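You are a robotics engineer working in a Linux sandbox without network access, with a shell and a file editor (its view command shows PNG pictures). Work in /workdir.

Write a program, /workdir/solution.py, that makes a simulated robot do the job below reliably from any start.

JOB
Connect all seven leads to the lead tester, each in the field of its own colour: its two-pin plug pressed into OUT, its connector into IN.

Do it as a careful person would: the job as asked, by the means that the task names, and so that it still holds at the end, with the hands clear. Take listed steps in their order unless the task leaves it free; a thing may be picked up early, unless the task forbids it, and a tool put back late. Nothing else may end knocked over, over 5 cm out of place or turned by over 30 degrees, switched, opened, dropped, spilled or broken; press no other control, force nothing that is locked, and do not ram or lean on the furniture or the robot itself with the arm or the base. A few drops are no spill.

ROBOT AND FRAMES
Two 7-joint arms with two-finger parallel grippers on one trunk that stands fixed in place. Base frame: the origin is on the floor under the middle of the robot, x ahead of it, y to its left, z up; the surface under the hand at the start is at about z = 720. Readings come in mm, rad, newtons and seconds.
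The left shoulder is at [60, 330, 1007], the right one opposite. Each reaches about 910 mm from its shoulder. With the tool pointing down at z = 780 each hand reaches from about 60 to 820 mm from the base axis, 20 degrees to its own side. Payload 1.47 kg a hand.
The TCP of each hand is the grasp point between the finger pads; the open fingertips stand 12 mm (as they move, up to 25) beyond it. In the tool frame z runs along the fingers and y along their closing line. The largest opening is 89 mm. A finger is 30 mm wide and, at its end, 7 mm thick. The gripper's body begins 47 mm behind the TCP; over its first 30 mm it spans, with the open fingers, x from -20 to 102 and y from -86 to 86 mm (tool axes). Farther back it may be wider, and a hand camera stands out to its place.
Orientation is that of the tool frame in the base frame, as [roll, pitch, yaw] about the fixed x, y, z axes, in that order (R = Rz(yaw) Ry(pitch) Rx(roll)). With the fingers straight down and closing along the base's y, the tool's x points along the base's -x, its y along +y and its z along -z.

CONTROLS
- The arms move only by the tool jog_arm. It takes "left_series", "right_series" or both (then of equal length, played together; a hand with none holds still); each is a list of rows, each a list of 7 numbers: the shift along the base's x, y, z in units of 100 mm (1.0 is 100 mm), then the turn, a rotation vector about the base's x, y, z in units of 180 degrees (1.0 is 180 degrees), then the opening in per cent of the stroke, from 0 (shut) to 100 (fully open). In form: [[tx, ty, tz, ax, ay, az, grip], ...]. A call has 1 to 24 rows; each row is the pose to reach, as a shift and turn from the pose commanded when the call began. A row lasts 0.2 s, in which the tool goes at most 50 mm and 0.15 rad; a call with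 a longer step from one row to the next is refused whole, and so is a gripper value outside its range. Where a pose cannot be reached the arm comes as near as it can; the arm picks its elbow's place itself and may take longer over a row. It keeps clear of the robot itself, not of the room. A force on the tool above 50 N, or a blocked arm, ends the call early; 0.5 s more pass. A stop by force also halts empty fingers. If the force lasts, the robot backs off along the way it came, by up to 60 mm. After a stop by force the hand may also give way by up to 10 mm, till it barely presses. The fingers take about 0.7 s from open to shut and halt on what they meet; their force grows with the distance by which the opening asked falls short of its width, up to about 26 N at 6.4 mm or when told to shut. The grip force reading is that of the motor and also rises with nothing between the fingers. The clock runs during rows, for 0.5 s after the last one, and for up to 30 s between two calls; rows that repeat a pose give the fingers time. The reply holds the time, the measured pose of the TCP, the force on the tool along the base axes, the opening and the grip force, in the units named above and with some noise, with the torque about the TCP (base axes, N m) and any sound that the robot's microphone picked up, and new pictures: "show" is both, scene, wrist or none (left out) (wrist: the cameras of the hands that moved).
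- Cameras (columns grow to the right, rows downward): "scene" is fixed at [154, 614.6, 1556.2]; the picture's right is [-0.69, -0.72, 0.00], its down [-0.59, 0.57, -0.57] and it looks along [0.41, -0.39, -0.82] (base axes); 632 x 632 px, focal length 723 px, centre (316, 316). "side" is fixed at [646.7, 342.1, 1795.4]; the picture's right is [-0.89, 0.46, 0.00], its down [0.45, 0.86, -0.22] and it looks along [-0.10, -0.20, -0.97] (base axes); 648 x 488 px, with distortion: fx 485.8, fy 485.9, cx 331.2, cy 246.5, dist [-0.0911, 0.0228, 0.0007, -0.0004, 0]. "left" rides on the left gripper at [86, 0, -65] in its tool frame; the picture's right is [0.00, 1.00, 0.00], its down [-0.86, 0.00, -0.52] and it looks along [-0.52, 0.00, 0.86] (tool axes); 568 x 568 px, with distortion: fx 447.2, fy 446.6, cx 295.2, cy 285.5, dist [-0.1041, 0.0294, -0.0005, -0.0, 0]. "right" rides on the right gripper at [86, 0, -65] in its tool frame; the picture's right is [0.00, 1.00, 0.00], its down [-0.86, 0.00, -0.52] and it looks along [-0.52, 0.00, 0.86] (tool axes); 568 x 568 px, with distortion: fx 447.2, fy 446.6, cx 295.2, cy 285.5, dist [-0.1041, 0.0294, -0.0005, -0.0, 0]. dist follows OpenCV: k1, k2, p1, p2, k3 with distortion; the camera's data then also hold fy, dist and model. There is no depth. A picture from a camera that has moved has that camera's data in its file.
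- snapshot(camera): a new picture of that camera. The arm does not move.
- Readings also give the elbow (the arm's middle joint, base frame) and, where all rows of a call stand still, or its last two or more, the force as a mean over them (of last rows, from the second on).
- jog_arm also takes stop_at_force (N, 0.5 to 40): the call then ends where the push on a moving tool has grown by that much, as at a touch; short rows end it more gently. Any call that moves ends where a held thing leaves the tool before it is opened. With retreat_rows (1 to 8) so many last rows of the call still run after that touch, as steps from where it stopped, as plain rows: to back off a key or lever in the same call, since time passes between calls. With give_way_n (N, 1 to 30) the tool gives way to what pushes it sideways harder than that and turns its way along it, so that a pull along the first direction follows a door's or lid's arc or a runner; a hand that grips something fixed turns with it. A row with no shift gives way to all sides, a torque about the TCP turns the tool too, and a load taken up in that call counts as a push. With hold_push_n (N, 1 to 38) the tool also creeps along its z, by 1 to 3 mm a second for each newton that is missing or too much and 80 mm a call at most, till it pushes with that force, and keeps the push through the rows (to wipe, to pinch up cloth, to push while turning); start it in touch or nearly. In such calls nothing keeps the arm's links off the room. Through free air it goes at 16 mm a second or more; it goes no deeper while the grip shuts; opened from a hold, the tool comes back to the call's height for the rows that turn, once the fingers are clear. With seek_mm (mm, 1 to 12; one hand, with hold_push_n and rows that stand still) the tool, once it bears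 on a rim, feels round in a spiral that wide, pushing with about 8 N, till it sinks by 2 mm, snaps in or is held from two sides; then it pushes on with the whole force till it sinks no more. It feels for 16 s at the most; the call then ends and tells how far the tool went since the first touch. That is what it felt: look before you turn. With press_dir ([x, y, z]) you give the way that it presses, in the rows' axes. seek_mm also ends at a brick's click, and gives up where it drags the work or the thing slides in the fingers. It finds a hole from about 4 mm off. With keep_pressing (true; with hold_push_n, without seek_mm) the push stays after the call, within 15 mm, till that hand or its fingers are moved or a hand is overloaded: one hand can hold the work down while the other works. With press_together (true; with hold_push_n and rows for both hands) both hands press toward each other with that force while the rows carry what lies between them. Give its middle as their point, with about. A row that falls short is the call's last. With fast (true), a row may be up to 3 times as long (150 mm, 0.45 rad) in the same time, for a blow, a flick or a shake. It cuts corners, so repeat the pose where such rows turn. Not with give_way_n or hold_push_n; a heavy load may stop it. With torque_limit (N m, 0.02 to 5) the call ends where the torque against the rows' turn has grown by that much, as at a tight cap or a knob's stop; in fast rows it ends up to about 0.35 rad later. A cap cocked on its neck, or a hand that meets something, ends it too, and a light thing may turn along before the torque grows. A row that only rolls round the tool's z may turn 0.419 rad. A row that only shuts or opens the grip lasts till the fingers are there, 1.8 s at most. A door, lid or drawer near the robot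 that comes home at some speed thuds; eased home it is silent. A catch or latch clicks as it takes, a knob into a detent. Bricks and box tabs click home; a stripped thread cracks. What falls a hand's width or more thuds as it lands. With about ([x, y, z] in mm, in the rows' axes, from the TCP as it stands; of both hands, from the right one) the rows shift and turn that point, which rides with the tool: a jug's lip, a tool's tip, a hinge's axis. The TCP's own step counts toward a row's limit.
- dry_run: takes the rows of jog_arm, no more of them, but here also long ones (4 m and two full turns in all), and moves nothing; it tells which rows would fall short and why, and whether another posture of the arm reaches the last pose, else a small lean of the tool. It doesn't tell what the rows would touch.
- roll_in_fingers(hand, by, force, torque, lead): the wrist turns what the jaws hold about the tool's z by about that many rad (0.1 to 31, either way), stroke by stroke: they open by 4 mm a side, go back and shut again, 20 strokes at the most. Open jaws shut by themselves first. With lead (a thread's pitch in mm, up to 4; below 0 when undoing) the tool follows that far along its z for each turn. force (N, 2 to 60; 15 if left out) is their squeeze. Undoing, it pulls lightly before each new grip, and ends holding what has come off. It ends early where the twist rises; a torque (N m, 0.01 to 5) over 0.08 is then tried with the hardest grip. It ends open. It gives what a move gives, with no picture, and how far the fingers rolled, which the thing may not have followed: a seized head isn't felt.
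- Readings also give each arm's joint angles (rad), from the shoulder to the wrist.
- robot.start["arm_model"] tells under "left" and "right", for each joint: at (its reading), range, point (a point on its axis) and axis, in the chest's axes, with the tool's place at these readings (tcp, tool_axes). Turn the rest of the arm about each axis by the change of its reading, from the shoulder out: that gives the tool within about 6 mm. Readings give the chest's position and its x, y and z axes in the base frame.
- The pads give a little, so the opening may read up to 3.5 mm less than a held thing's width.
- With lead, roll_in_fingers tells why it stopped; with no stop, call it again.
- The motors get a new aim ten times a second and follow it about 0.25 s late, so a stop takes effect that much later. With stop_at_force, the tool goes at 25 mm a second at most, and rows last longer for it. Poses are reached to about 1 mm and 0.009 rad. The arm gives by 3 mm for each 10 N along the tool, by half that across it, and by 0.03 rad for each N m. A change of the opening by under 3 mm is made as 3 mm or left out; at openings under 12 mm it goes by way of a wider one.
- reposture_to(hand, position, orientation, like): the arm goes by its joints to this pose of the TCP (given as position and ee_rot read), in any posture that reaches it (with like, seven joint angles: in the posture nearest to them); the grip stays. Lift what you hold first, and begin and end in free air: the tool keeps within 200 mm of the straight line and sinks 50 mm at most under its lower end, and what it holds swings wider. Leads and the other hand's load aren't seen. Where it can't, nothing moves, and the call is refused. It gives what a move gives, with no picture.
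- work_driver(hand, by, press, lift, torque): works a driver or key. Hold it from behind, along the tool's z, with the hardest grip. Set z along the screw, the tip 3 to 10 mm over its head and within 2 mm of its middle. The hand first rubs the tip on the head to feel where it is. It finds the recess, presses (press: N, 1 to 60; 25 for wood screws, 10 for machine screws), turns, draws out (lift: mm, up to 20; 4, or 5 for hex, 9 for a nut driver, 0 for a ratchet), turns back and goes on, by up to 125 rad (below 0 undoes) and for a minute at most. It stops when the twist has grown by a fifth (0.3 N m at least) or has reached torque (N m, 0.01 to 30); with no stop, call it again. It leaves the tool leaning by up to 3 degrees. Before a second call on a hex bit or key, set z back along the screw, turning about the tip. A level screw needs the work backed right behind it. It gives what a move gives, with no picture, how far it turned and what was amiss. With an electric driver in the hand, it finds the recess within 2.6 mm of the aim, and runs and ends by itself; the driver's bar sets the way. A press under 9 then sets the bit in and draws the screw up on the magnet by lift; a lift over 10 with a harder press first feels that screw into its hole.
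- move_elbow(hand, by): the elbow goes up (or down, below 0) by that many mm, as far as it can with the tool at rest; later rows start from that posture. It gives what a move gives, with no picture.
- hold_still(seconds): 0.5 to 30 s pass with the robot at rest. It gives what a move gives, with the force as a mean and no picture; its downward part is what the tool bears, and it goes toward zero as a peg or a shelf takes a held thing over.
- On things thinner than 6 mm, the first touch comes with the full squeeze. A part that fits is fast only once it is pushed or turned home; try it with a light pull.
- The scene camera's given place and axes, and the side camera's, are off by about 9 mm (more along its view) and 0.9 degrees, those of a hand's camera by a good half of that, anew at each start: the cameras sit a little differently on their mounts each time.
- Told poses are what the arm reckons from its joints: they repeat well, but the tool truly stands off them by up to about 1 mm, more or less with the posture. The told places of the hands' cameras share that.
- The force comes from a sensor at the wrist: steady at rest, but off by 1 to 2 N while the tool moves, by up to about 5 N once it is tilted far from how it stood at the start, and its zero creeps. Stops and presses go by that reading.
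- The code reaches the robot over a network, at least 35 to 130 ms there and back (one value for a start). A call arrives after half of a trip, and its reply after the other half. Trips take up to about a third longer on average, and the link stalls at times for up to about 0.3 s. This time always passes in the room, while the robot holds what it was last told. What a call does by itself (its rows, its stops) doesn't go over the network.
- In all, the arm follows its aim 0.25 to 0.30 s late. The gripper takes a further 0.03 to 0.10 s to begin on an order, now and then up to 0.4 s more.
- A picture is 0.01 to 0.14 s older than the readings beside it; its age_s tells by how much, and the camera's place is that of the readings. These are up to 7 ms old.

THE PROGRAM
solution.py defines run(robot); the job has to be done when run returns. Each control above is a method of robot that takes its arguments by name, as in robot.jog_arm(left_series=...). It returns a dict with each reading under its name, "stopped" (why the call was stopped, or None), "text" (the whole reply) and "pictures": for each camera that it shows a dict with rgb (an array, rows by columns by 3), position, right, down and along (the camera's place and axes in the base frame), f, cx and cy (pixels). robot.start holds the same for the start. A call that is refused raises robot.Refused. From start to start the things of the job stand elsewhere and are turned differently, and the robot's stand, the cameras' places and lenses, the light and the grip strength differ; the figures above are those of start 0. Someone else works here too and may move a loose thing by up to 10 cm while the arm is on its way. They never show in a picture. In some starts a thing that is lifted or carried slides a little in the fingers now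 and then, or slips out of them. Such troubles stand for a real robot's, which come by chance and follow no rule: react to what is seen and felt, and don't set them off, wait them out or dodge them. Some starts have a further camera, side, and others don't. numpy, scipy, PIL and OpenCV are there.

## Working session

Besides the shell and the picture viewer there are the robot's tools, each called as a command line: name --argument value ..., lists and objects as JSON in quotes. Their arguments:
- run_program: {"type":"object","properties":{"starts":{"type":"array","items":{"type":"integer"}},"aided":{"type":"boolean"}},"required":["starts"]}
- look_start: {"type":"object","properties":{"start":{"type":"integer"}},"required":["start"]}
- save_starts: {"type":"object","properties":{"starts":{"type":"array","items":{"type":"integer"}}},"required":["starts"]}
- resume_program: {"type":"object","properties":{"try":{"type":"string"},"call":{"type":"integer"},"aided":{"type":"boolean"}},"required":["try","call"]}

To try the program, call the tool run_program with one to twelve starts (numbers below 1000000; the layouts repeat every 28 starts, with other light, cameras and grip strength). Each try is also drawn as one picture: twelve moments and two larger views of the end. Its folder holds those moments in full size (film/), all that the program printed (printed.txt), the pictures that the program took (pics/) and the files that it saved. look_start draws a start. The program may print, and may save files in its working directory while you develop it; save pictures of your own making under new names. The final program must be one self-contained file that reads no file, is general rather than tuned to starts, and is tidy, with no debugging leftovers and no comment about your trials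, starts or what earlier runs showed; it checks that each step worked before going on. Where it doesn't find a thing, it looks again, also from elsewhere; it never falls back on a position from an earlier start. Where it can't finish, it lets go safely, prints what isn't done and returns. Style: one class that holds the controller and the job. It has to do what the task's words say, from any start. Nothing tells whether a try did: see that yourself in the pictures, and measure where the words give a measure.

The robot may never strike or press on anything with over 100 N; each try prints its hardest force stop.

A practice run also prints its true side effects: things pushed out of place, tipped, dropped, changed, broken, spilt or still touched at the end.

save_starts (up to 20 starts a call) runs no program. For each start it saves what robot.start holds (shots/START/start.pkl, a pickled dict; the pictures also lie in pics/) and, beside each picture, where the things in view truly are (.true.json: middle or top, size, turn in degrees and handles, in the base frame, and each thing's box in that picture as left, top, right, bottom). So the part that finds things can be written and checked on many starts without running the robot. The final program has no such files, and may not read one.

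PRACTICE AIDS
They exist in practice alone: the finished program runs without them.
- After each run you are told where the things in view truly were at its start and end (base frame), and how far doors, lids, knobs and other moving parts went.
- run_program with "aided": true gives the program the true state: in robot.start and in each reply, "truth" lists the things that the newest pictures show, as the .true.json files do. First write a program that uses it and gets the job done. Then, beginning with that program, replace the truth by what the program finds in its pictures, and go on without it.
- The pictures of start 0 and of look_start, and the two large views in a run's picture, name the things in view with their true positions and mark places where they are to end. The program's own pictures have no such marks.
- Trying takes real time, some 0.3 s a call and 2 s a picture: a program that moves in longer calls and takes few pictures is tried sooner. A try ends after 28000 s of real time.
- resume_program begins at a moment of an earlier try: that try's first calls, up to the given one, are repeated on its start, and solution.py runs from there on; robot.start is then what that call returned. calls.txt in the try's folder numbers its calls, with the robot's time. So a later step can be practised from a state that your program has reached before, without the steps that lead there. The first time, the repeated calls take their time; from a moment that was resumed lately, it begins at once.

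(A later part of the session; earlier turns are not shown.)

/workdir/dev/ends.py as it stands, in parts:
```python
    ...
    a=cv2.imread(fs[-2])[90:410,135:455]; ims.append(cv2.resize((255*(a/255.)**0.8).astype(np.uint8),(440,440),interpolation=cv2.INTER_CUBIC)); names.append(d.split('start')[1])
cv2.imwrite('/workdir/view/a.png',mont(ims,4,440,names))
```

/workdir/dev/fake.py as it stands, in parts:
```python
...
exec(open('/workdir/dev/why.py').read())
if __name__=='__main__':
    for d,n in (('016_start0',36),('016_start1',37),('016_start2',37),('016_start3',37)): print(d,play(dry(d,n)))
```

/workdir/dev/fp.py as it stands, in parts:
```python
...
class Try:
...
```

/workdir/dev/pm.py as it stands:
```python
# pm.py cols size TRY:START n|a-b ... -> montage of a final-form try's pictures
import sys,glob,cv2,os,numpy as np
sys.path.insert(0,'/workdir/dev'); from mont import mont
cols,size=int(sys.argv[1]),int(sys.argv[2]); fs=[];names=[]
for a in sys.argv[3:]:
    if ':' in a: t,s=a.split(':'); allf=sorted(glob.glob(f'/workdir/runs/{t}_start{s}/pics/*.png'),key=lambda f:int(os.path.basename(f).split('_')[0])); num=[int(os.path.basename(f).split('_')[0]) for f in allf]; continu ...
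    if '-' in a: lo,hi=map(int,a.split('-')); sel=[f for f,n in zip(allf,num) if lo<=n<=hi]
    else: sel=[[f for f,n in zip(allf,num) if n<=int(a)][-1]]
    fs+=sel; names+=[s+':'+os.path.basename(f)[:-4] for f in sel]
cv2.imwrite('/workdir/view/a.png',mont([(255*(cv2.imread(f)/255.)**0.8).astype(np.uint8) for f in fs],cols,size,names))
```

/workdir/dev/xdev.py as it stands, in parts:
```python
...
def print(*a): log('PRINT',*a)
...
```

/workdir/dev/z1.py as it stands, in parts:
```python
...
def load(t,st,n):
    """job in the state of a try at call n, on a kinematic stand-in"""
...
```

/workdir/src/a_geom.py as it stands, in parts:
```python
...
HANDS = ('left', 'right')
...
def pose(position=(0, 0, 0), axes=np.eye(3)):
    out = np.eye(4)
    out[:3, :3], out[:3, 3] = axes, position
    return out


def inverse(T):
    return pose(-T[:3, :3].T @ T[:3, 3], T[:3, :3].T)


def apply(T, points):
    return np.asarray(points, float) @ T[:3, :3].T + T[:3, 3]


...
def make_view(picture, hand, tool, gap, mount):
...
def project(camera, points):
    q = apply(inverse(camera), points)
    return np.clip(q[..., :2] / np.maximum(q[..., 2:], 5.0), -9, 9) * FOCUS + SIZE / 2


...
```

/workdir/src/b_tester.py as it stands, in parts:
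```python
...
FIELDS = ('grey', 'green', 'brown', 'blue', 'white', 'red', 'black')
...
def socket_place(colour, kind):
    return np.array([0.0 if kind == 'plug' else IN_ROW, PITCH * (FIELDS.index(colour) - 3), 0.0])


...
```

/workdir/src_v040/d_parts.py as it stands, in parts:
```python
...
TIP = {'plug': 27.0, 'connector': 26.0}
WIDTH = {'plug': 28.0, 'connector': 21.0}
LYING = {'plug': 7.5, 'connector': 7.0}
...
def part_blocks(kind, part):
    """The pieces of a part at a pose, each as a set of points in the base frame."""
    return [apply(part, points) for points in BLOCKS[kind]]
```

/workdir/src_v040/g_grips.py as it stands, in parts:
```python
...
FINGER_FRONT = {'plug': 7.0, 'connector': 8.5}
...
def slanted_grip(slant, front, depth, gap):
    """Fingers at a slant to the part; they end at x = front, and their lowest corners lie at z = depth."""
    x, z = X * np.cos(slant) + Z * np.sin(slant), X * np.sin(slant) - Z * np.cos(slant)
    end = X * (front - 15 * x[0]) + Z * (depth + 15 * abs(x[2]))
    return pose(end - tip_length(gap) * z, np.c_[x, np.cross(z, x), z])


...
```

```bash
cd /workdir && cat src/a_geom.py src/a_hand.py && cat dev/fp.py
```

```text
"""Connects seven leads to the lead tester: each plug into OUT and each connector into IN of its own colour."""
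import functools
import itertools

import cv2
import numpy as np
from scipy.optimize import least_squares
from scipy.spatial import cKDTree
from scipy.spatial.transform import Rotation

X, Y, Z = np.eye(3)
HANDS = ('left', 'right')
SIDE = {'left': 1, 'right': -1}
OPEN = 88.9
DOWN = np.diag([-1.0, 1.0, -1.0])
TABLE = 720.0


# ---------------------------------------------------------------- geometry
# A pose is a 4 x 4 matrix in mm.

def turn(vector):
    return cv2.Rodrigues(np.asarray(vector, float))[0]


def turn_vector(matrix):
    return Rotation.from_matrix(matrix[:3, :3]).as_rotvec()


def pose(position=(0, 0, 0), axes=np.eye(3)):
    out = np.eye(4)
    out[:3, :3], out[:3, 3] = axes, position
    return out


def inverse(T):
    return pose(-T[:3, :3].T @ T[:3, 3], T[:3, :3].T)


def apply(T, points):
    return np.asarray(points, float) @ T[:3, :3].T + T[:3, 3]


def shifted(T, by):
    return pose(T[:3, 3] + by, T[:3, :3])


def small_move(six):
    return pose(six[:3], turn(six[3:6]))


def flat_pose(x, y, z, yaw):
    return pose((x, y, z), turn(Z * yaw))


def yaw_of(T):
    return np.arctan2(T[1, 0], T[0, 0])


def unit(vector):
    return vector / max(np.linalg.norm(vector), 1e-9)


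def distance(A, B):
    """How far two poses are apart: mm and rad."""
    return np.linalg.norm(A[:3, 3] - B[:3, 3]), np.linalg.norm(turn_vector(A @ inverse(B)))


def is_near(A, B, mm, rad):
    return bool((np.array(distance(A, B)) < (mm, rad)).all())


# ---------------------------------------------------------------- cameras
# A view is a dict: a hand camera's picture freed of distortion, the camera's pose as told and as calibrated,
# and the mask of the pixels that are blind (outside the picture or on the fingers).

SIZE, FOCUS = 640, 447.0
LENS = np.array([[FOCUS, 0, SIZE / 2], [0, FOCUS, SIZE / 2], [0, 0, 1]])
RAYS = (np.stack([*np.meshgrid(np.arange(SIZE), np.arange(SIZE)), np.ones((SIZE, SIZE))], -1)
        @ np.linalg.inv(LENS).T).astype(np.float32)
CAMERA = np.array([86.0, 0.0, -65.0])


def make_view(picture, hand, tool, gap, mount):
    u, _, vt = np.linalg.svd(np.array([picture[k] for k in ('right', 'down', 'along')], float).T)
    lens = np.array([[picture['f'], 0, picture['cx']], [0, picture.get('fy', picture['f']), picture['cy']], [0, 0, 1]])
    places = cv2.initUndistortRectifyMap(lens, np.array(picture.get('dist', np.zeros(5)), float), None, LENS,
                                         (SIZE, SIZE), cv2.CV_32FC2)[0]
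    rgb = np.ascontiguousarray(picture['rgb'])
    view = {'rgb': cv2.remap(rgb, places, None, cv2.INTER_CUBIC, borderMode=cv2.BORDER_REPLICATE),
            'outside': ((places < 1) | (places > np.array(rgb.shape[1::-1]) - 2)).any(-1),
            'told': pose(picture['position'], u @ vt), 'hand': hand, 'tool': tool, 'gap': gap}
    return mounted(view, mount)


def mounted(view, mount):
    """Sets the camera's pose, and what follows from it, for a correction of its mount."""
    view['pose'] = view['told'] @ mount
    fingers = covered(view, *(apply(view['tool'], block) for block in finger_blocks(view['gap'])))
    view['blind'] = cv2.dilate(fingers, np.ones((11, 11), np.uint8)) | view['outside']
    view['blind'][[0, -1]] = view['blind'][:, [0, -1]] = 1
    return view


def project(camera, points):
    q = apply(inverse(camera), points)
    return np.clip(q[..., :2] / np.maximum(q[..., 2:], 5.0), -9, 9) * FOCUS + SIZE / 2


def covered(view, *bodies):
    """Mask of the pixels that show these convex bodies (each a set of points in the base frame)."""
    mask = np.zeros((SIZE, SIZE), np.uint8)
    for points in bodies:
        cv2.fillConvexPoly(mask, cv2.convexHull(np.round(project(view['pose'], points)).astype(np.int32)), 1)
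    return mask


def open_sight(view, pixels):
    return sample(view['blind'], pixels) == 0


def sample(image, pixels):
    pixels = pixels.astype(np.float32)
    return cv2.remap(image, pixels[..., 0], pixels[..., 1], cv2.INTER_LINEAR, borderMode=cv2.BORDER_REPLICATE)


def grid(x0, x1, y0, y1, step):
    """Points of a plane's patch; rows run along x and columns along y."""
    x, y = np.meshgrid(np.arange(x0, x1 + step / 2, step), np.arange(y0, y1 + step / 2, step), indexing='ij')
    return np.stack([x, y, np.zeros_like(x)], -1)


def box_points(half_x, half_y, z0, z1, step):
    """A list of points that fill a box."""
    return (grid(-half_x, half_x, -half_y, half_y, step)[:, :, None] + Z * np.arange(z0, z1 + 1, step)[:, None]).reshape(-1, 3)


def peak(score):
    """Place (row, column; between the cells) and height of a map's maximum."""
    at = np.array(np.unravel_index(np.argmax(score), score.shape))
    fine = at.astype(float)
    for axis, step in enumerate(np.eye(2, dtype=int)):
        if 0 < at[axis] < score.shape[axis] - 1:
            a, b, c = score[tuple(at - step)], score[tuple(at)], score[tuple(at + step)]
            fine[axis] += 0.5 * (a - c) / min(a - 2 * b + c, -1e-9)
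    return fine, float(score[tuple(at)])


# ---------------------------------------------------------------- the hand

def other(hand):
    return HANDS[1 - HANDS.index(hand)]


def tip_length(gap):
    """How far the fingertips stand beyond the TCP at an opening."""
    return 12.0 + np.sqrt(55.0 ** 2 - (gap / 2 - 9.0) ** 2) - 42.0


def box_corners(x0, x1, y0, y1, z0, z1):
    return np.array([(x, y, z) for x in (x0, x1) for y in (y0, y1) for z in (z0, z1)], float)


def finger_blocks(gap):
    """Convex blocks (tool frame) that hold the fingers and their links."""
    tip, half = tip_length(gap), gap / 2
    blocks = [box_corners(-15, 15, half, half + 7, tip - 45, tip),
              box_corners(-13, 13, half, half + 14, tip - 50, tip - 14),
              np.vstack([box_corners(-14, 14, half, half + 22, tip - 50, tip - 36),
                         box_corners(-14, 14, half, half + 42, tip - 66, tip - 56)])]
    return blocks + [block * (1, -1, 1) for block in blocks]


def box_edges(x0, x1, y0, y1, z0, z1, step):
    """Points along the edges of a box."""
    corners = box_corners(x0, x1, y0, y1, z0, z1)
    return np.unique(np.vstack([np.linspace(a, b, int(np.abs(a - b).max() / step) + 2)
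                                for a in corners for b in corners if (a < b).sum() == 1 and (a == b).sum() == 2]), axis=0)


@functools.lru_cache(None)
def hand_balls(gap):
    """Balls (x, y, z, radius; tool frame) that outline the hand at an opening, with a margin."""
    tip, half = tip_length(gap), gap / 2
    finger = [(box_edges(-15, 15, half, half + 7, tip - 14, tip, 11), 0),
              (box_edges(-13, 13, half, half + 14, tip - 36, tip - 14, 14), 1),
              (box_edges(-14, 14, half + 10, half + 22, tip - 48, tip - 36, 30), 2),
              (box_edges(-14, 14, 30, 53 + 0.75 * half + 4, tip - 72, tip - 58, 20), 3)]
    pieces = finger + [(points * (1, -1, 1), radius) for points, radius in finger] + [
        (box_edges(-20, 20, -52, 52, -75, -47, 22), 4), (box_edges(-38, 38, -45, 45, -185, -85, 35), 5),
        (box_edges(-55, -30, -25, 25, -118, -78, 26), 4), (box_edges(66, 108, -16, 16, -100, -60, 22), 6)]
    return np.vstack([np.c_[points, np.full(len(points), radius)] for points, radius in pieces])


def hand_at(tool, gap):
    balls = hand_balls(round(gap))
    return np.c_[apply(tool, balls[:, :3]), balls[:, 3]]


def lowest(balls):
    return (balls[:, 2] - balls[:, 3]).min()


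def facing(heading, lean=0.0):
    """Tool axes with the camera on the side of a heading and the fingers leaning that way."""
    return turn(Z * (heading - np.pi)) @ DOWN @ turn(Y * lean)


def looking_at(place, direction, reach, heading):
    """Tool pose whose camera sees a place along a direction, from reach mm away and clear of the fingers."""
    line = np.array([-np.sin(0.38), 0.0, np.cos(0.38)])
    axes = facing(heading)
    axis = np.cross(axes @ line, direction)
    axes = turn(unit(axis) * np.arcsin(np.linalg.norm(axis))) @ axes
    return pose(place - direction * reach - axes @ CAMERA, axes)
# exec -> Try('036',314): .job (after take_stock replayed from the pictures), .view(n)
import sys,glob,os,json,pickle
exec(''.join(open(f).read() for f in sorted(glob.glob('/workdir/src/[a-h]*.py'))))
sys.path.insert(0,'/workdir/dev'); from mont import mont
CAMAX=np.array([[0,1,0],[-0.86,0,-0.52],[-0.52,0,0.86]]).T
_u,_,_v=np.linalg.svd(CAMAX); CAMT=pose(CAMERA,_u@_v)
class Try:
    def __init__(s,t,st):
        s.d=f'/workdir/runs/{t}_start{st}'; s.st=st
        s.files={int(os.path.basename(f).split('_')[0]):f for f in glob.glob(s.d+'/pics/*.png') if not os.path.basename(f).startswith('000')}
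        s.nums=sorted(s.files)
        class R: start=pickle.load(open(f'/workdir/shots/{st%28}/start.pkl','rb'))
        j=s.job=LeadJob(R); 
        c=s.d+'/stock.pkl'
        if os.path.exists(c): vars(j).update(pickle.load(open(c,'rb'))); return
        it=iter(s.nums)
        j.visit=lambda *a,**k: True
        j.look=lambda hand: s.view(next(it),raw=True)
        j.take_stock(); del j.visit,j.look
        pickle.dump({k:v for k,v in vars(j).items() if k not in('robot','now')},open(c,'wb'))
    def view(s,n,raw=False,gap=OPEN):
        f=s.files[n]; p=json.load(open(f[:-3]+'json')); p['rgb']=cv2.imread(f)[...,::-1]; hand=f[:-4].split('_')[-1]; j=s.job
        u,_,vt=np.linalg.svd(np.array([p[k] for k in('right','down','along')],float).T)
        v=make_view(p,hand,pose(p['position'],u@vt)@inverse(CAMT),gap,j.mounts[hand]); v['n']=n
        return v if raw else classify(v,j.tester,j.whites[hand])
def show(views,colour,job,parts=(),name='a',crop=None,size=400):
    ims=[]
    for v in views:
        s=job.sights([v],colour)[0]; a=v['rgb'][...,::-1].copy()
        for kind,part in parts:
            for b in part_blocks(kind,part): cv2.polylines(a,[cv2.convexHull(project(v['pose'],b).round().astype(np.int32))],True,(0,255,255),1)
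        b=np.dstack([127+127*s['maps'][...,0]]*2+[127+127*s['maps'].max(-1)]).astype(np.uint8)
        if crop is not None:
            u,w=project(v['pose'],crop); r=int(70*FOCUS/np.linalg.norm(v['pose'][:3,3]-crop)); a,b=(cv2.getRectSubPix(i,(2*r,2*r),(float(u),float(w))) for i in(a,b))
        ims+=[a,b]
    cv2.imwrite(f'/workdir/view/{name}.png',mont(ims,4,size,[str(v.get('n')) for v in views for _ in 'ab']))
```

```bash
cd /workdir && cat src/b_tester.py; cat runs/040_start370/pics/119_right.json; ls dev; nproc
```

```text
# ---------------------------------------------------------------- the tester
# Its frame lies on its top at the middle field's OUT: x away from the IN row, y along the row.

FIELDS = ('grey', 'green', 'brown', 'blue', 'white', 'red', 'black')
FIELD_PAINT = {'grey': (150, 150, 152), 'green': (50, 135, 70), 'brown': (110, 62, 42), 'blue': (50, 95, 180),
               'white': (235, 235, 230), 'red': (195, 45, 42), 'black': (42, 42, 45)}
PITCH = 48.0
IN_ROW = -56.0
PIN_OFFSET = 9.5
TESTER_HEIGHT = 55.0
TESTER_NEAR, TESTER_FAR, TESTER_END = -82.0, 34.0, 178.0


def socket_place(colour, kind):
    return np.array([0.0 if kind == 'plug' else IN_ROW, PITCH * (FIELDS.index(colour) - 3), 0.0])


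def opening_places():
    """Middles of the 21 openings: per field the two holes of OUT, then IN."""
    return np.array([socket_place(colour, kind) + side * PIN_OFFSET * Y for colour in FIELDS
                     for kind, side in (('plug', -1), ('plug', 1), ('connector', 0))])


OPENINGS = opening_places()


def panel_picture(points):
    """Colours of the tester's top at points of its frame."""
    x, y = points[..., 0], points[..., 1]
    index = np.clip(np.round(y / PITCH) + 3, 0, 6).astype(int)
    side = np.abs(y - PITCH * (index - 3))
    out = np.full(x.shape + (3,), 205.0, np.float32)
    field = (side < 21.5) & (x > -75) & (x < 18.5)
    out[field] = np.array([FIELD_PAINT[c] for c in FIELDS])[index[field]]
    out[((side < 17) & (np.abs(x) < 10)) | ((side < 14) & (np.abs(x - IN_ROW) < 9))] = 215
    out[(np.hypot(side - PIN_OFFSET, x) < 2.65) | ((side < 9) & (np.abs(x - IN_ROW) < 4.75))] = 30
    return out


def contrast(rgb):
    """Brightness and two colour differences, on a logarithmic scale."""
    r, g, b = np.moveaxis(np.log(rgb.astype(np.float32) + 12), -1, 0)
    return np.stack([(r + g + b) / 3, r - g, b - (r + g) / 2], -1)


def find_tester(views, last=None, step=3.0):
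    """Rough pose of the tester and how well its panel matches (up to 1); it is looked for near its last pose, if any."""
    plane = grid(250, 980, -480, 640, step) + Z * (TABLE + TESTER_HEIGHT)
    top, weight = np.zeros(plane.shape, np.float32), np.zeros(plane.shape[:2], np.float32)
    for view in views:
        pixels = project(view['pose'], plane)
        seen = open_sight(view, pixels) / np.linalg.norm(plane - view['pose'][:3, 3], axis=-1).astype(np.float32)
        better = seen > weight
        top[better] = sample(contrast(cv2.GaussianBlur(view['rgb'], (0, 0), 1.2)), pixels)[better]
        weight = np.maximum(weight, seen)
    top[weight == 0] = np.median(top[weight > 0], axis=0)
    top -= cv2.GaussianBlur(top, (0, 0), 30 / step)
    patch = grid(-150, 150, -201, 201, step)
    middle = X * (TESTER_NEAR + TESTER_FAR) / 2
    best = (-1.0, None)
    places = plane[:1 - len(patch), :1 - len(patch[0])] - patch[0, 0]
    for yaw in np.radians(np.arange(-40, 41, 2.0)):
        local = patch @ turn(Z * yaw) + middle
        mask = ((np.abs(local[..., 0] - middle[0]) < 54) & (np.abs(local[..., 1]) < 174)).astype(np.float32)
        model = cv2.GaussianBlur(contrast(panel_picture(local)), (0, 0), 0.6)
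        model = (model - model[mask > 0].mean(0)) * mask[..., None]
        power = cv2.matchTemplate((top ** 2).sum(-1), mask, cv2.TM_CCORR)
        score = cv2.matchTemplate(top, model, cv2.TM_CCORR) / np.sqrt((power + 20) * (model ** 2).sum())
        if last is not None:
            away = np.linalg.norm(places - apply(last, middle), axis=-1) + 100 * abs(yaw - yaw_of(last))
            score *= np.interp(away, (8, 16, 140, 200), (1.3, 1, 1, 0))
        at, height = peak(score)
        if height > best[0]:
            best = (height, pose(places[0, 0] + np.append(at * step, 0), turn(Z * yaw)) @ pose(-middle))
    return best[1], best[0]


def opening_template(half_x, half_y, step, is_pocket):
    fine = grid(-half_x - step * 0.375, half_x + step * 0.375, -half_y - step * 0.375, half_y + step * 0.375, step / 4)
    x, y = fine[..., 0], fine[..., 1]
    dark = (np.abs(x) < 4.75) & (np.abs(y) < 9) if is_pocket else np.hypot(x, y) < 2.65
    return cv2.GaussianBlur(cv2.resize(1 - dark.astype(np.float32), None, fx=0.25, fy=0.25,
                                       interpolation=cv2.INTER_AREA), (0, 0), 0.5 / step)


def see_openings(view, tester, reach):
    """Indices and pixels of the openings that show unhidden within reach (mm) of where they are expected."""
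    step = 0.25
    grey = cv2.cvtColor(view['rgb'], cv2.COLOR_RGB2GRAY).astype(np.float32)
    found = {}
    for is_pocket, half_x, half_y in ((False, 5.5, 5.5), (True, 7.5, 12.0)):
        template = opening_template(half_x, half_y, step, is_pocket)
        patch = grid(-half_x - reach, half_x + reach, -half_y - reach, half_y + reach, step)
        for index, place in enumerate(OPENINGS):
            if (index % 3 == 2) != is_pocket:
                continue
            corners = project(view['pose'], apply(tester, place + grid(-6, 6, -6, 6, 12)))
            if not open_sight(view, corners).all():
                continue
            image = sample(grey, project(view['pose'], apply(tester, place + patch)))
            at, height = peak(cv2.matchTemplate(image, template, cv2.TM_CCOEFF_NORMED))
            offset = np.append(at * step - reach, 0)
            if height > 0.85 and np.abs(offset).max() < reach - step:
                found[index] = project(view['pose'], apply(tester, place + offset))
    order = sorted(found)
    return np.array(order, int), np.array([found[k] for k in order]).reshape(-1, 2)


def fit_tester(view, tester, indices, pixels, freedom):
    """The tester's pose that explains the seen openings; freedom: how far each of its 6 values may stray."""
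    def misfit(six):
        moved = tester @ small_move(six * freedom)
        return np.append((project(view['pose'], apply(moved, OPENINGS[indices])) - pixels).ravel() / 0.3, six)
    fit = least_squares(misfit, np.zeros(6), loss='soft_l1')
    errors = np.linalg.norm(fit.fun[:-6].reshape(-1, 2), axis=1) * 0.3
    return tester @ small_move(fit.x * freedom), errors


def track_tester(view, tester, reach=8.0):
    """The tester's pose in one view and the openings that agree with it, or None."""
    for reach, freedom in ((reach, (9, 9, 2, 0.005, 0.005, 0.04)), (2.5, (3, 3, 3, 0.01, 0.01, 0.02))):
        indices, pixels = see_openings(view, tester, reach)
        if len(indices) < 3:
            return None
        tester, errors = fit_tester(view, tester, indices, pixels, np.array(freedom))
    good = errors < 1.5
    return (tester, indices[good], pixels[good]) if good.sum() >= 3 else None


def followed(views, tester):
    """The tester's pose: as it was, unless some views clearly show its openings elsewhere."""
    found, _ = find_tester(views, tester)
    tracks = [track_tester(view, tester if is_near(found, tester, 5, 0.04) else found, 10.0) for view in views]
    for found, indices, _ in sorted(filter(None, tracks), key=lambda track: len(track[1]))[-1:]:
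        if np.linalg.norm(apply(found, OPENINGS[indices]) - apply(tester, OPENINGS[indices]), axis=1).mean() > 4:
            return flat_pose(*found[:2, 3], tester[2, 3], yaw_of(found))
    return tester


def calibrate(sightings, tester):
    """Fits the cameras' mounts and the tester's pose to sightings: (view, indices, pixels)."""
    mount_spread = np.array([5, 5, 5, 0.01, 0.01, 0.01])
    arm_spread = np.array([0.4, 0.4, 0.4, 0.001, 0.001, 0.001])

    def unpack(values):
        found = flat_pose(*(tester[:2, 3] + values[:2]), TABLE + TESTER_HEIGHT + values[2] * 3,
                          yaw_of(tester) + values[3] * 0.01)
        return found, {hand: small_move(values[4 + 6 * k:10 + 6 * k] * mount_spread) for k, hand in enumerate(HANDS)}

    def misfit(values):
        found, mounts = unpack(values)
        out = [values[2:3], values[4:]]
        for (view, indices, pixels), stray in zip(sightings, values[16:].reshape(-1, 6)):
            camera = view['told'] @ mounts[view['hand']] @ small_move(stray * arm_spread)
            out.append((project(camera, apply(found, OPENINGS[indices])) - pixels).ravel() / 0.3)
        return np.concatenate(out)

    return unpack(least_squares(misfit, np.zeros(16 + 6 * len(sightings)), loss='soft_l1', f_scale=2.0).x)

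{"position": [409.2, -18.9, 811.2], "right": [0.0381, 0.9993, 0.003], "down": [0.2415, -0.0122, 0.9703], "along": [0.9696, -0.0363, -0.2418], "f": 447.2, "cx": 295.2, "cy": 285.5, "fy": 446.6, "dist": [-0.1041, 0.0294, -0.0005, -0.0, 0], "model": "radial", "age_s": 0.117}at.py
base.py
c28.py
cam.py
cord.py
d28.py
dry.sh
e1.py
e10.py
e11.py
e12.py
e13.py
e14.py
e2.py
e3.py
e4.py
e5.py
e6.py
e7.py
e8.py
e9.py
ed.py
ends.py
ev.py
f37.py
f38.py
fake.py
fp.py
ft.py
full.py
hang.py
held.pkl
held.py
hg.py
ih.py
ins.py
k1.py
k10.py
k11.py
k12.py
k13.py
k14.py
k2.py
k3.py
k4.py
k5.py
k6.py
k7.py
k8.py
k9.py
last.sh
layouts.pkl
lib.py
m1.py
m2.py
m3.py
mk.sh
mkset.py
mont.py
nulls.pkl
overview.py
p1.py
p2.py
p3.py
p4.py
p5.py
p6.py
p7.py
pm.py
q1.py
q2.py
q3.py
r1.py
rep.py
scn.py
seg.sh
sets.pkl
sg.py
sum.py
t1.py
t2.py
t3.py
t4.py
t_held.py
t_held2.py
testers.pkl
th.py
trace.py
vm.py
vw.py
why.py
xbase.py
xdev.py
z1.py
z2.py
z3.py
z4.py
z5.py
z6.py
z7.py
z8.py
zoom.py
2
```

```bash
cd /workdir && ls -la dev/held.py dev/ih.py dev/t_held*.py && cat dev/ih.py | head -60 && head -50 dev/held.py && cat dev/ed.py dev/mk.sh
```

```text
-rw-r--r-- 1 agent agent 1617 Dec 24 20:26 dev/held.py
-rw-r--r-- 1 agent agent 1028 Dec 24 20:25 dev/ih.py
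-rw-r--r-- 1 agent agent 1130 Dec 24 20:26 dev/t_held.py
-rw-r--r-- 1 agent agent 1739 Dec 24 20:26 dev/t_held2.py
# first looks over a socket: in-hand truth and outcome
import re,sys,glob
t=sys.argv[1]
for d in sorted(glob.glob(f'runs/{t}_start*'),key=lambda d:int(d.split('start')[1])):
    L=open(d+'/log.txt').read().split('\n'); out=[]
    for i,l in enumerate(L):
        if l.startswith('>line_up'):
            h=l.split()[1]; k=next(x for x in L[i:] if ' look ' in x)
            res=next(x for x in L[i:] if 'first touch' in x or 'heard' in x)
            n=re.search(r'#(\d+)',k)[1]
            m=re.search(r'inhand %s \[(.*?)\]'%h[0],k)
            tl=re.findall(r'(plug|connector):\[(.*?)\] yaw (\S+) tilt (\S+)',k)
            tl=[x for x in tl if 795<float(x[1].split(',')[2])<830]
            went=re.search(r'first touch: \[(.*?)\]',res)
            out.append(f"{n}{tl[0][0][0]+':t'+str(round(float(tl[0][3]))) if tl else ''}{'['+','.join(str(int(float(x))) for x in m[1].split())+']' if m else ''}"+('+' if 'snap' in res else ' MISS('+(went[1].replace(' ','') if went else '')+')'))
    print(d.split('_')[1],' '.join(out))
def rim_points(kind):
    """Points on the edges that a held part shows to the hand's camera; +1 on those along it, -1 on those across."""
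    points = []
    for sections, squareness, offset, _ in PIECES[kind][:-1]:
        x, width, height = even_points(np.array(sections, float), 1.5).T
        top = height * (squareness > 2) * 0.8
        points += [np.c_[x, offset + side * width, top, np.ones(len(x))] for side in (1, -1)]
        for at in (0, -1) if squareness > 2 else (-1,):
            y = np.linspace(-0.8, 0.8, int(width[at]) + 2) * width[at]
            points.append(np.c_[np.full(len(y), x[at]), offset + y, np.full(len(y), top[at]), -np.ones(len(y))])
    return np.vstack(points)


def seen_in_hand(view, kind, part, blur=1.0, floor=0.02, norm=3.0):
    levels = cv2.GaussianBlur(np.log(view['rgb'] + np.float32(15)), (0, 0), blur)
    down, across = ((slope ** 2).sum(-1) for slope in np.gradient(levels, axis=(0, 1)))
    edges = (across - down) / (cv2.GaussianBlur(across + down, (0, 0), norm) + floor ** 2)
    rim = rim_points(kind)
    corners = np.c_[rim[:, :3], np.ones(len(rim))].T
    best = np.zeros(3)
    def sc(tries):
        poses = part @ many_moves(np.c_[tries[:, 0], 0 * tries[:, 0], tries[:, 1], 0 * tries[:, 0], np.radians(tries[:, 2]), 0 * tries[:, 0]])
        at = (LENS @ inverse(view['pose'])[:3] @ poses @ corners).astype(np.float32)
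        return np.clip(look_up(edges, at) * rim[:, 3], -0.3, 9).mean(1)
    tries = np.array(list(itertools.product(np.arange(-7, 7.1, 0.5), np.arange(-7, 7.1, 1), np.arange(-40, 41, 2))))
    scores = sc(tries)
    return tries, scores
def sub(f,a,b,n=1):
    s=open(f).read(); assert s.count(a)==n,(f,a,s.count(a)); open(f,'w').write(s.replace(a,b))
J='/workdir/src/h_job.py'; C='/workdir/src/c_arm.py'; G='/workdir/src/g_grips.py'; S='/workdir/src/e_see.py'; R='/workdir/src/f_room.py'; T='/workdir/src/b_tester.py'
def cut(f,a,b,new):
    s=open(f).read(); i=s.index(a); k=s.index(b,i); open(f,'w').write(s[:i]+new+s[k:])
cat src/[a-m]*.py dev/xdev.py $1 > solution.py
```

```bash
cd /workdir && cat > dev/lu.py <<'EOF'
# collect line-up views of final-form tries
exec(open('/workdir/dev/fp.py').read())
out=[]
for d in sorted(glob.glob('/workdir/runs/0[34][90]_start*'))[int(sys.argv[1])::2]:
    t,st=os.path.basename(d).split('_start')
    if t not in('039','040'): continue
    T=Try(t,int(st)); j=T.job; tester=j.tester; prev=None; rows=[]
    for n in T.nums:
        f=T.files[n]; hand=f[:-4].split('_')[-1]
        if hand not in HANDS: continue
        p=json.load(open(f[:-3]+'json')); u,_,vt=np.linalg.svd(np.array([p[k] for k in('right','down','along')],float).T)
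        tool=pose(p['position'],u@vt)@inverse(CAMT); q=apply(inverse(tester),tool[:3,3])
        if not(-110<q[0]<40 and abs(q[1])<200 and 10<q[2]<75): continue
        rows.append(dict(t=t,st=int(st),n=n,hand=hand,tool=tool,q=q,file=f,mount=j.mounts[hand],white=j.whites[hand],tester=tester))
    print(t,st,len(rows),flush=True); out+=rows
pickle.dump(out,open(f'/workdir/dev/lu{sys.argv[1]}.pkl','wb'))
EOF
(OMP_NUM_THREADS=1 python dev/lu.py 0 & OMP_NUM_THREADS=1 python dev/lu.py 1; wait) 2>&1 | tail -30
```

```text
039 336 16
039 337 16
039 338 16
039 343 22
039 344 17
039 345 20
039 347 16
039 346 16
039 354 16
039 348 21
039 356 16
039 355 16
040 367 26
040 368 21
040 369 26
040 370 21
040 377 22
040 378 16
040 379 17
040 380 19
040 381 16
040 385 17
040 386 26
040 387 18
```

```bash
cd /workdir && cat > dev/lu2.py <<'EOF'
exec(open('/workdir/dev/fp.py').read())
rows=sorted(sum((pickle.load(open(f'/workdir/dev/lu{k}.pkl','rb')) for k in(0,1)),[]),key=lambda r:(r['st'],r['n']))
keep=[]
for r in rows:
    tool=r['tool']; q=r['q']; s=np.degrees(np.arcsin(-tool[2,2]))
    kind='plug' if q[0]>-35 else 'connector'; idx=int(round(q[1]/48))+3
    r.update(kind=kind,slant=s,idx=idx)
    if abs(tool[2,1])>0.05 or not 0<=idx<7: continue
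    g=slanted_grip(np.radians(s),FINGER_FRONT[kind],-LYING[kind]-6,WIDTH[kind])
    part=tool@inverse(g); tip=apply(inverse(r['tester']),apply(part,X*TIP[kind]))-socket_place(FIELDS[idx],kind)
    r.update(tip=tip,grip=g); keep.append(r)
for a,b in zip(keep,keep[1:]+[None]):
    a['failed']=b is not None and b['st']==a['st'] and (b['kind'],b['idx'])==(a['kind'],a['idx']) and b['n']-a['n']<25
for a,b in zip([None]+keep,keep): b['retry']=a is not None and a['failed']
pickle.dump(keep,open('/workdir/dev/lu.pkl','wb'))
import collections
c=collections.Counter((r['kind'],round(r['slant']),r['hand'],r['failed']) for r in keep if not r['retry'])
for k in sorted({k[:3] for k in c}): print(k,c[k+(False,)],'ok',c[k+(True,)],'failed')
for r in keep:
    if r['failed'] and not r['retry']: print(r['st'],r['n'],r['hand'],FIELDS[r['idx']],r['kind'],round(r['slant']),r['tip'].round(1))
EOF
python dev/lu2.py
```

```text
('connector', 18, 'left') 1 ok 0 failed
('connector', 24, 'left') 1 ok 0 failed
('connector', 28, 'left') 3 ok 2 failed
('connector', 36, 'right') 4 ok 1 failed
('connector', 40, 'left') 10 ok 0 failed
('connector', 40, 'right') 13 ok 0 failed
('connector', 44, 'right') 1 ok 0 failed
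('connector', 45, 'left') 4 ok 0 failed
('connector', 45, 'right') 132 ok 16 failed
('connector', 48, 'left') 1 ok 1 failed
('connector', 51, 'left') 1 ok 0 failed
('connector', 52, 'left') 1 ok 0 failed
('connector', 55, 'right') 2 ok 0 failed
('connector', 60, 'left') 1 ok 5 failed
('plug', 40, 'left') 4 ok 0 failed
('plug', 40, 'right') 2 ok 0 failed
('plug', 47, 'left') 1 ok 1 failed
('plug', 48, 'left') 51 ok 1 failed
('plug', 48, 'right') 1 ok 0 failed
('plug', 52, 'left') 19 ok 1 failed
('plug', 55, 'left') 1 ok 0 failed
('plug', 60, 'left') 74 ok 8 failed
('plug', 60, 'right') 3 ok 1 failed
('plug', 61, 'left') 2 ok 0 failed
('plug', 62, 'left') 2 ok 1 failed
('plug', 72, 'left') 1 ok 0 failed
('plug', 82, 'left') 2 ok 0 failed
343 186 left green plug 60 [-5.9  0.1  7.4]
343 546 right white connector 45 [-6.2  0.3  6.4]
343 709 right black connector 36 [-6.5  0.3  7. ]
344 476 right red connector 45 [ 0.4 -0.4  6.1]
345 562 right black plug 60 [-6.5 -0.9  6.3]
347 404 left blue connector 60 [17.3 -6.1 10.1]
347 480 left white connector 48 [33.6 -8.9  9. ]
348 397 right white connector 45 [-6.9 -0.6  6.6]
348 563 left red plug 52 [-6.6  1.   7.5]
367 128 left grey plug 60 [-6.5 -0.5  6.6]
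367 269 left grey connector 28 [-11.1 -34.7  61.2]
367 541 left brown connector 60 [18.2 -9.3  9.6]
367 614 left blue connector 60 [24.8 -9.9 10.4]
367 921 left black plug 48 [ -2.4 -12.    7.7]
367 1146 left white connector 60 [ 32.4 -10.5   9.6]
367 1279 left white connector 60 [ 31.8 -11.1   9.6]
368 300 left brown plug 60 [-5.5 -1.3  7.4]
368 630 left black plug 60 [-5.8 -7.3 12.2]
369 362 right blue connector 45 [0.1 1.3 5.6]
369 443 right white connector 45 [-6.6  0.7  5.7]
369 553 left red connector 28 [  0.3 -66.9  61. ]
369 844 right black connector 45 [-6.9  0.4  5.9]
370 119 right grey connector 45 [-8.   1.   4.8]
370 284 right green connector 45 [-5.3  0.2  5.2]
377 148 right grey connector 45 [0.2 0.3 5.8]
377 400 left blue plug 60 [-7.4  1.9  7.6]
377 639 right red connector 45 [-0.7 -0.3  5.5]
379 259 left brown plug 60 [-7.3  0.1  7.1]
380 288 right brown connector 45 [-0.1 -0.4  6.5]
380 546 left red plug 60 [-8.1 -0.3  7. ]
380 638 right black connector 45 [-7.2 -0.2  6.4]
385 521 left red plug 60 [-6.3  0.2  7.9]
386 172 right grey connector 45 [-6.7 -0.6  6.2]
386 398 right green connector 45 [-0.  -0.1  6.2]
386 475 right brown connector 45 [1.7 0.2 5.8]
386 1021 left grey plug 62 [ 1.6 -0.1  8.7]
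386 1060 right grey connector 45 [0.7 0.4 5.9]
387 489 left red plug 47 [-8.2 -0.5  7. ]
```

```bash
cd /workdir && cat > dev/lu3.py <<'EOF'
exec(open('/workdir/dev/fp.py').read())
rows=pickle.load(open('/workdir/dev/lu.pkl','rb'))
def load(r):
    f=r['file']; p=json.load(open(f[:-3]+'json')); p['rgb']=cv2.imread(f)[...,::-1]
    return make_view(p,r['hand'],r['tool'],WIDTH[r['kind']],r['mount'])
def nominal(r):
    dz=r['tip'][0] if r['tip'][0]<-3.5 else 0
    g=slanted_grip(np.radians(r['slant']),FINGER_FRONT[r['kind']],-LYING[r['kind']]-6+(6.6 if dz else 0),WIDTH[r['kind']])
    return r['tool']@inverse(g)
def crop(v,kind,parts,mid):
    a=(255*(v['rgb'][...,::-1]/255.)**0.75).astype(np.uint8).copy()
    for part,c in zip(parts,((0,255,255),(255,0,255))):
        for b in part_blocks(kind,part)[:-1]: cv2.polylines(a,[cv2.convexHull(project(v['pose'],b).round().astype(np.int32))],True,c,1)
    u,w=project(v['pose'],mid); return cv2.getRectSubPix(a,(220,260),(float(u),float(w)))
if __name__=='__main__':
    kind=sys.argv[1]
    sel=[r for r in rows if r['kind']==kind and not r['retry'] and abs(r['tip'][2]-7)<3 and abs(r['tip'][1])<3 and -10<r['tip'][0]<4]
    bad=[r for r in sel if r['failed']][:16]; good=[r for r in sel if not r['failed']][3::9][:16]
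    ims=[]
    for r in bad+good:
        a=crop(load(r),kind,[nominal(r)],nominal(r)[:3,3]); cv2.putText(a,f"{r['st']}:{r['n']} {'BAD' if r['failed'] else ''} {r['tip'][0]:.0f}",(2,14),0,0.5,(0,255,255),1); ims.append(a)
    while len(ims)%8: ims.append(0*ims[0])
    cv2.imwrite('/workdir/view/a.png',np.vstack([np.hstack(ims[k:k+8]) for k in range(0,len(ims),8)]))
EOF
python dev/lu3.py connector
```

```text
(no output)
```

View /workdir/view/a.png

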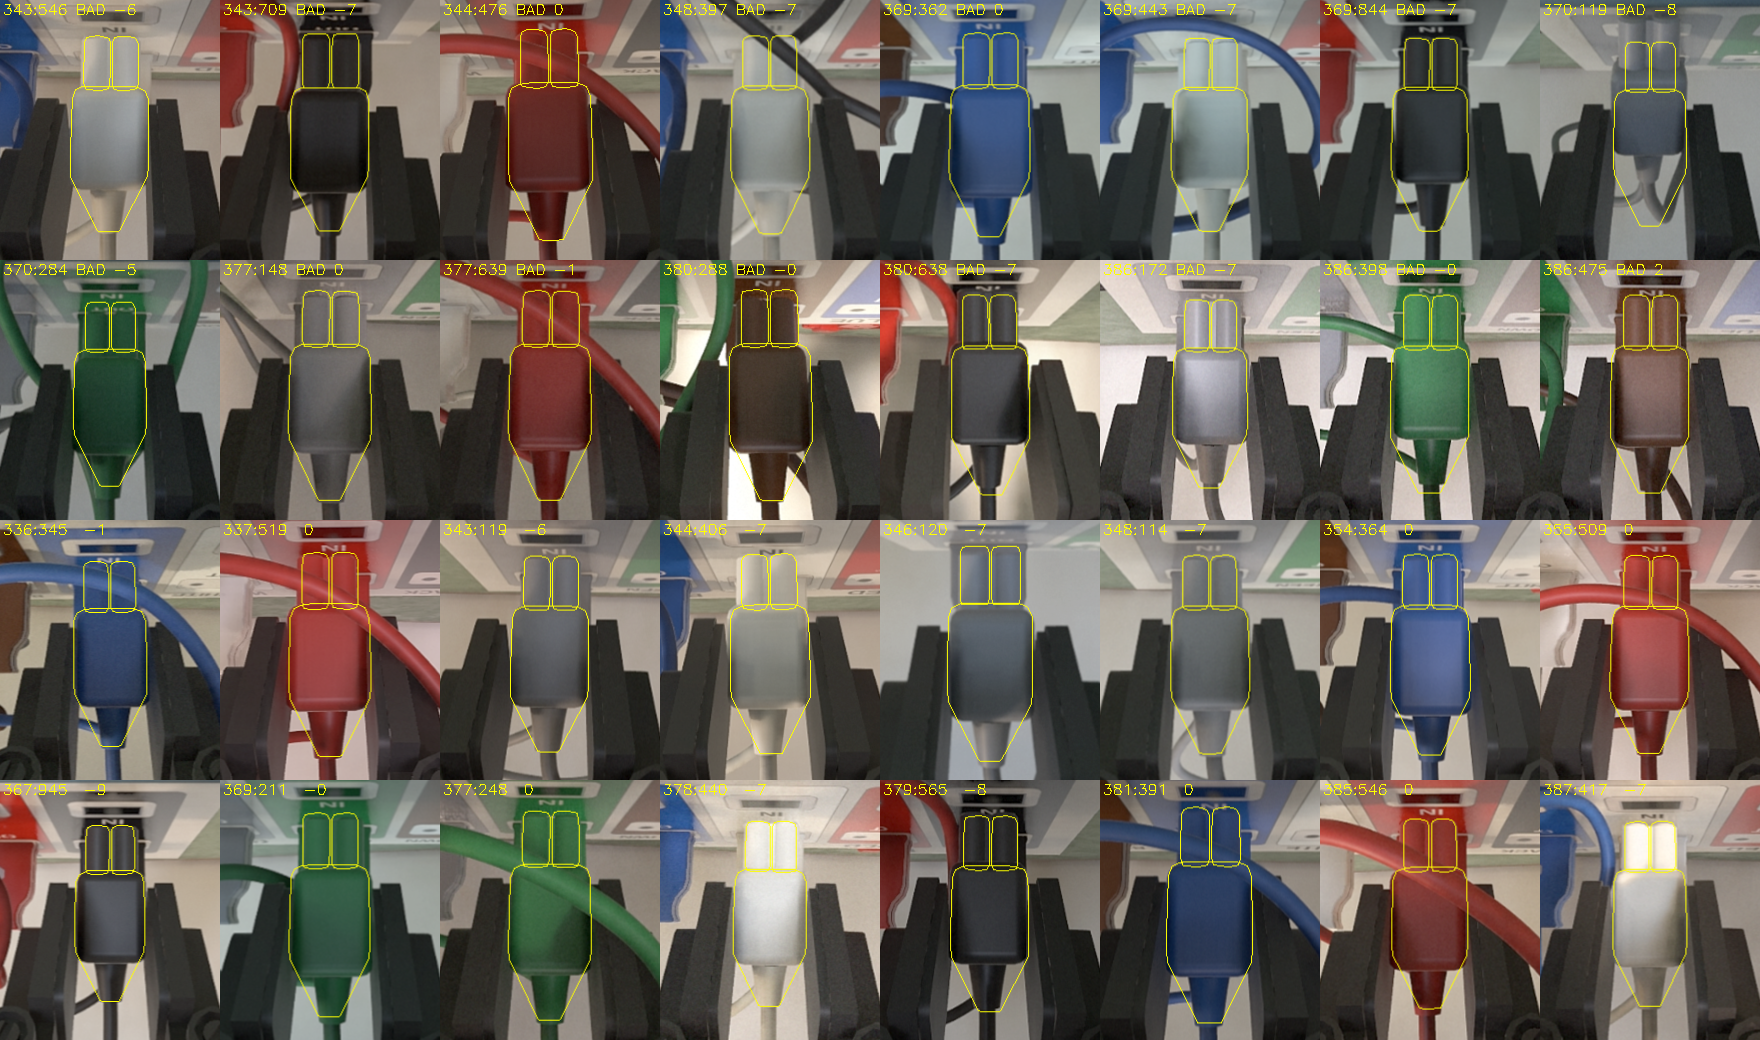

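```bash
cd /workdir && python dev/pm.py 7 260 040:386 215-300 040:367 225-300
```

```text
(no output)
```

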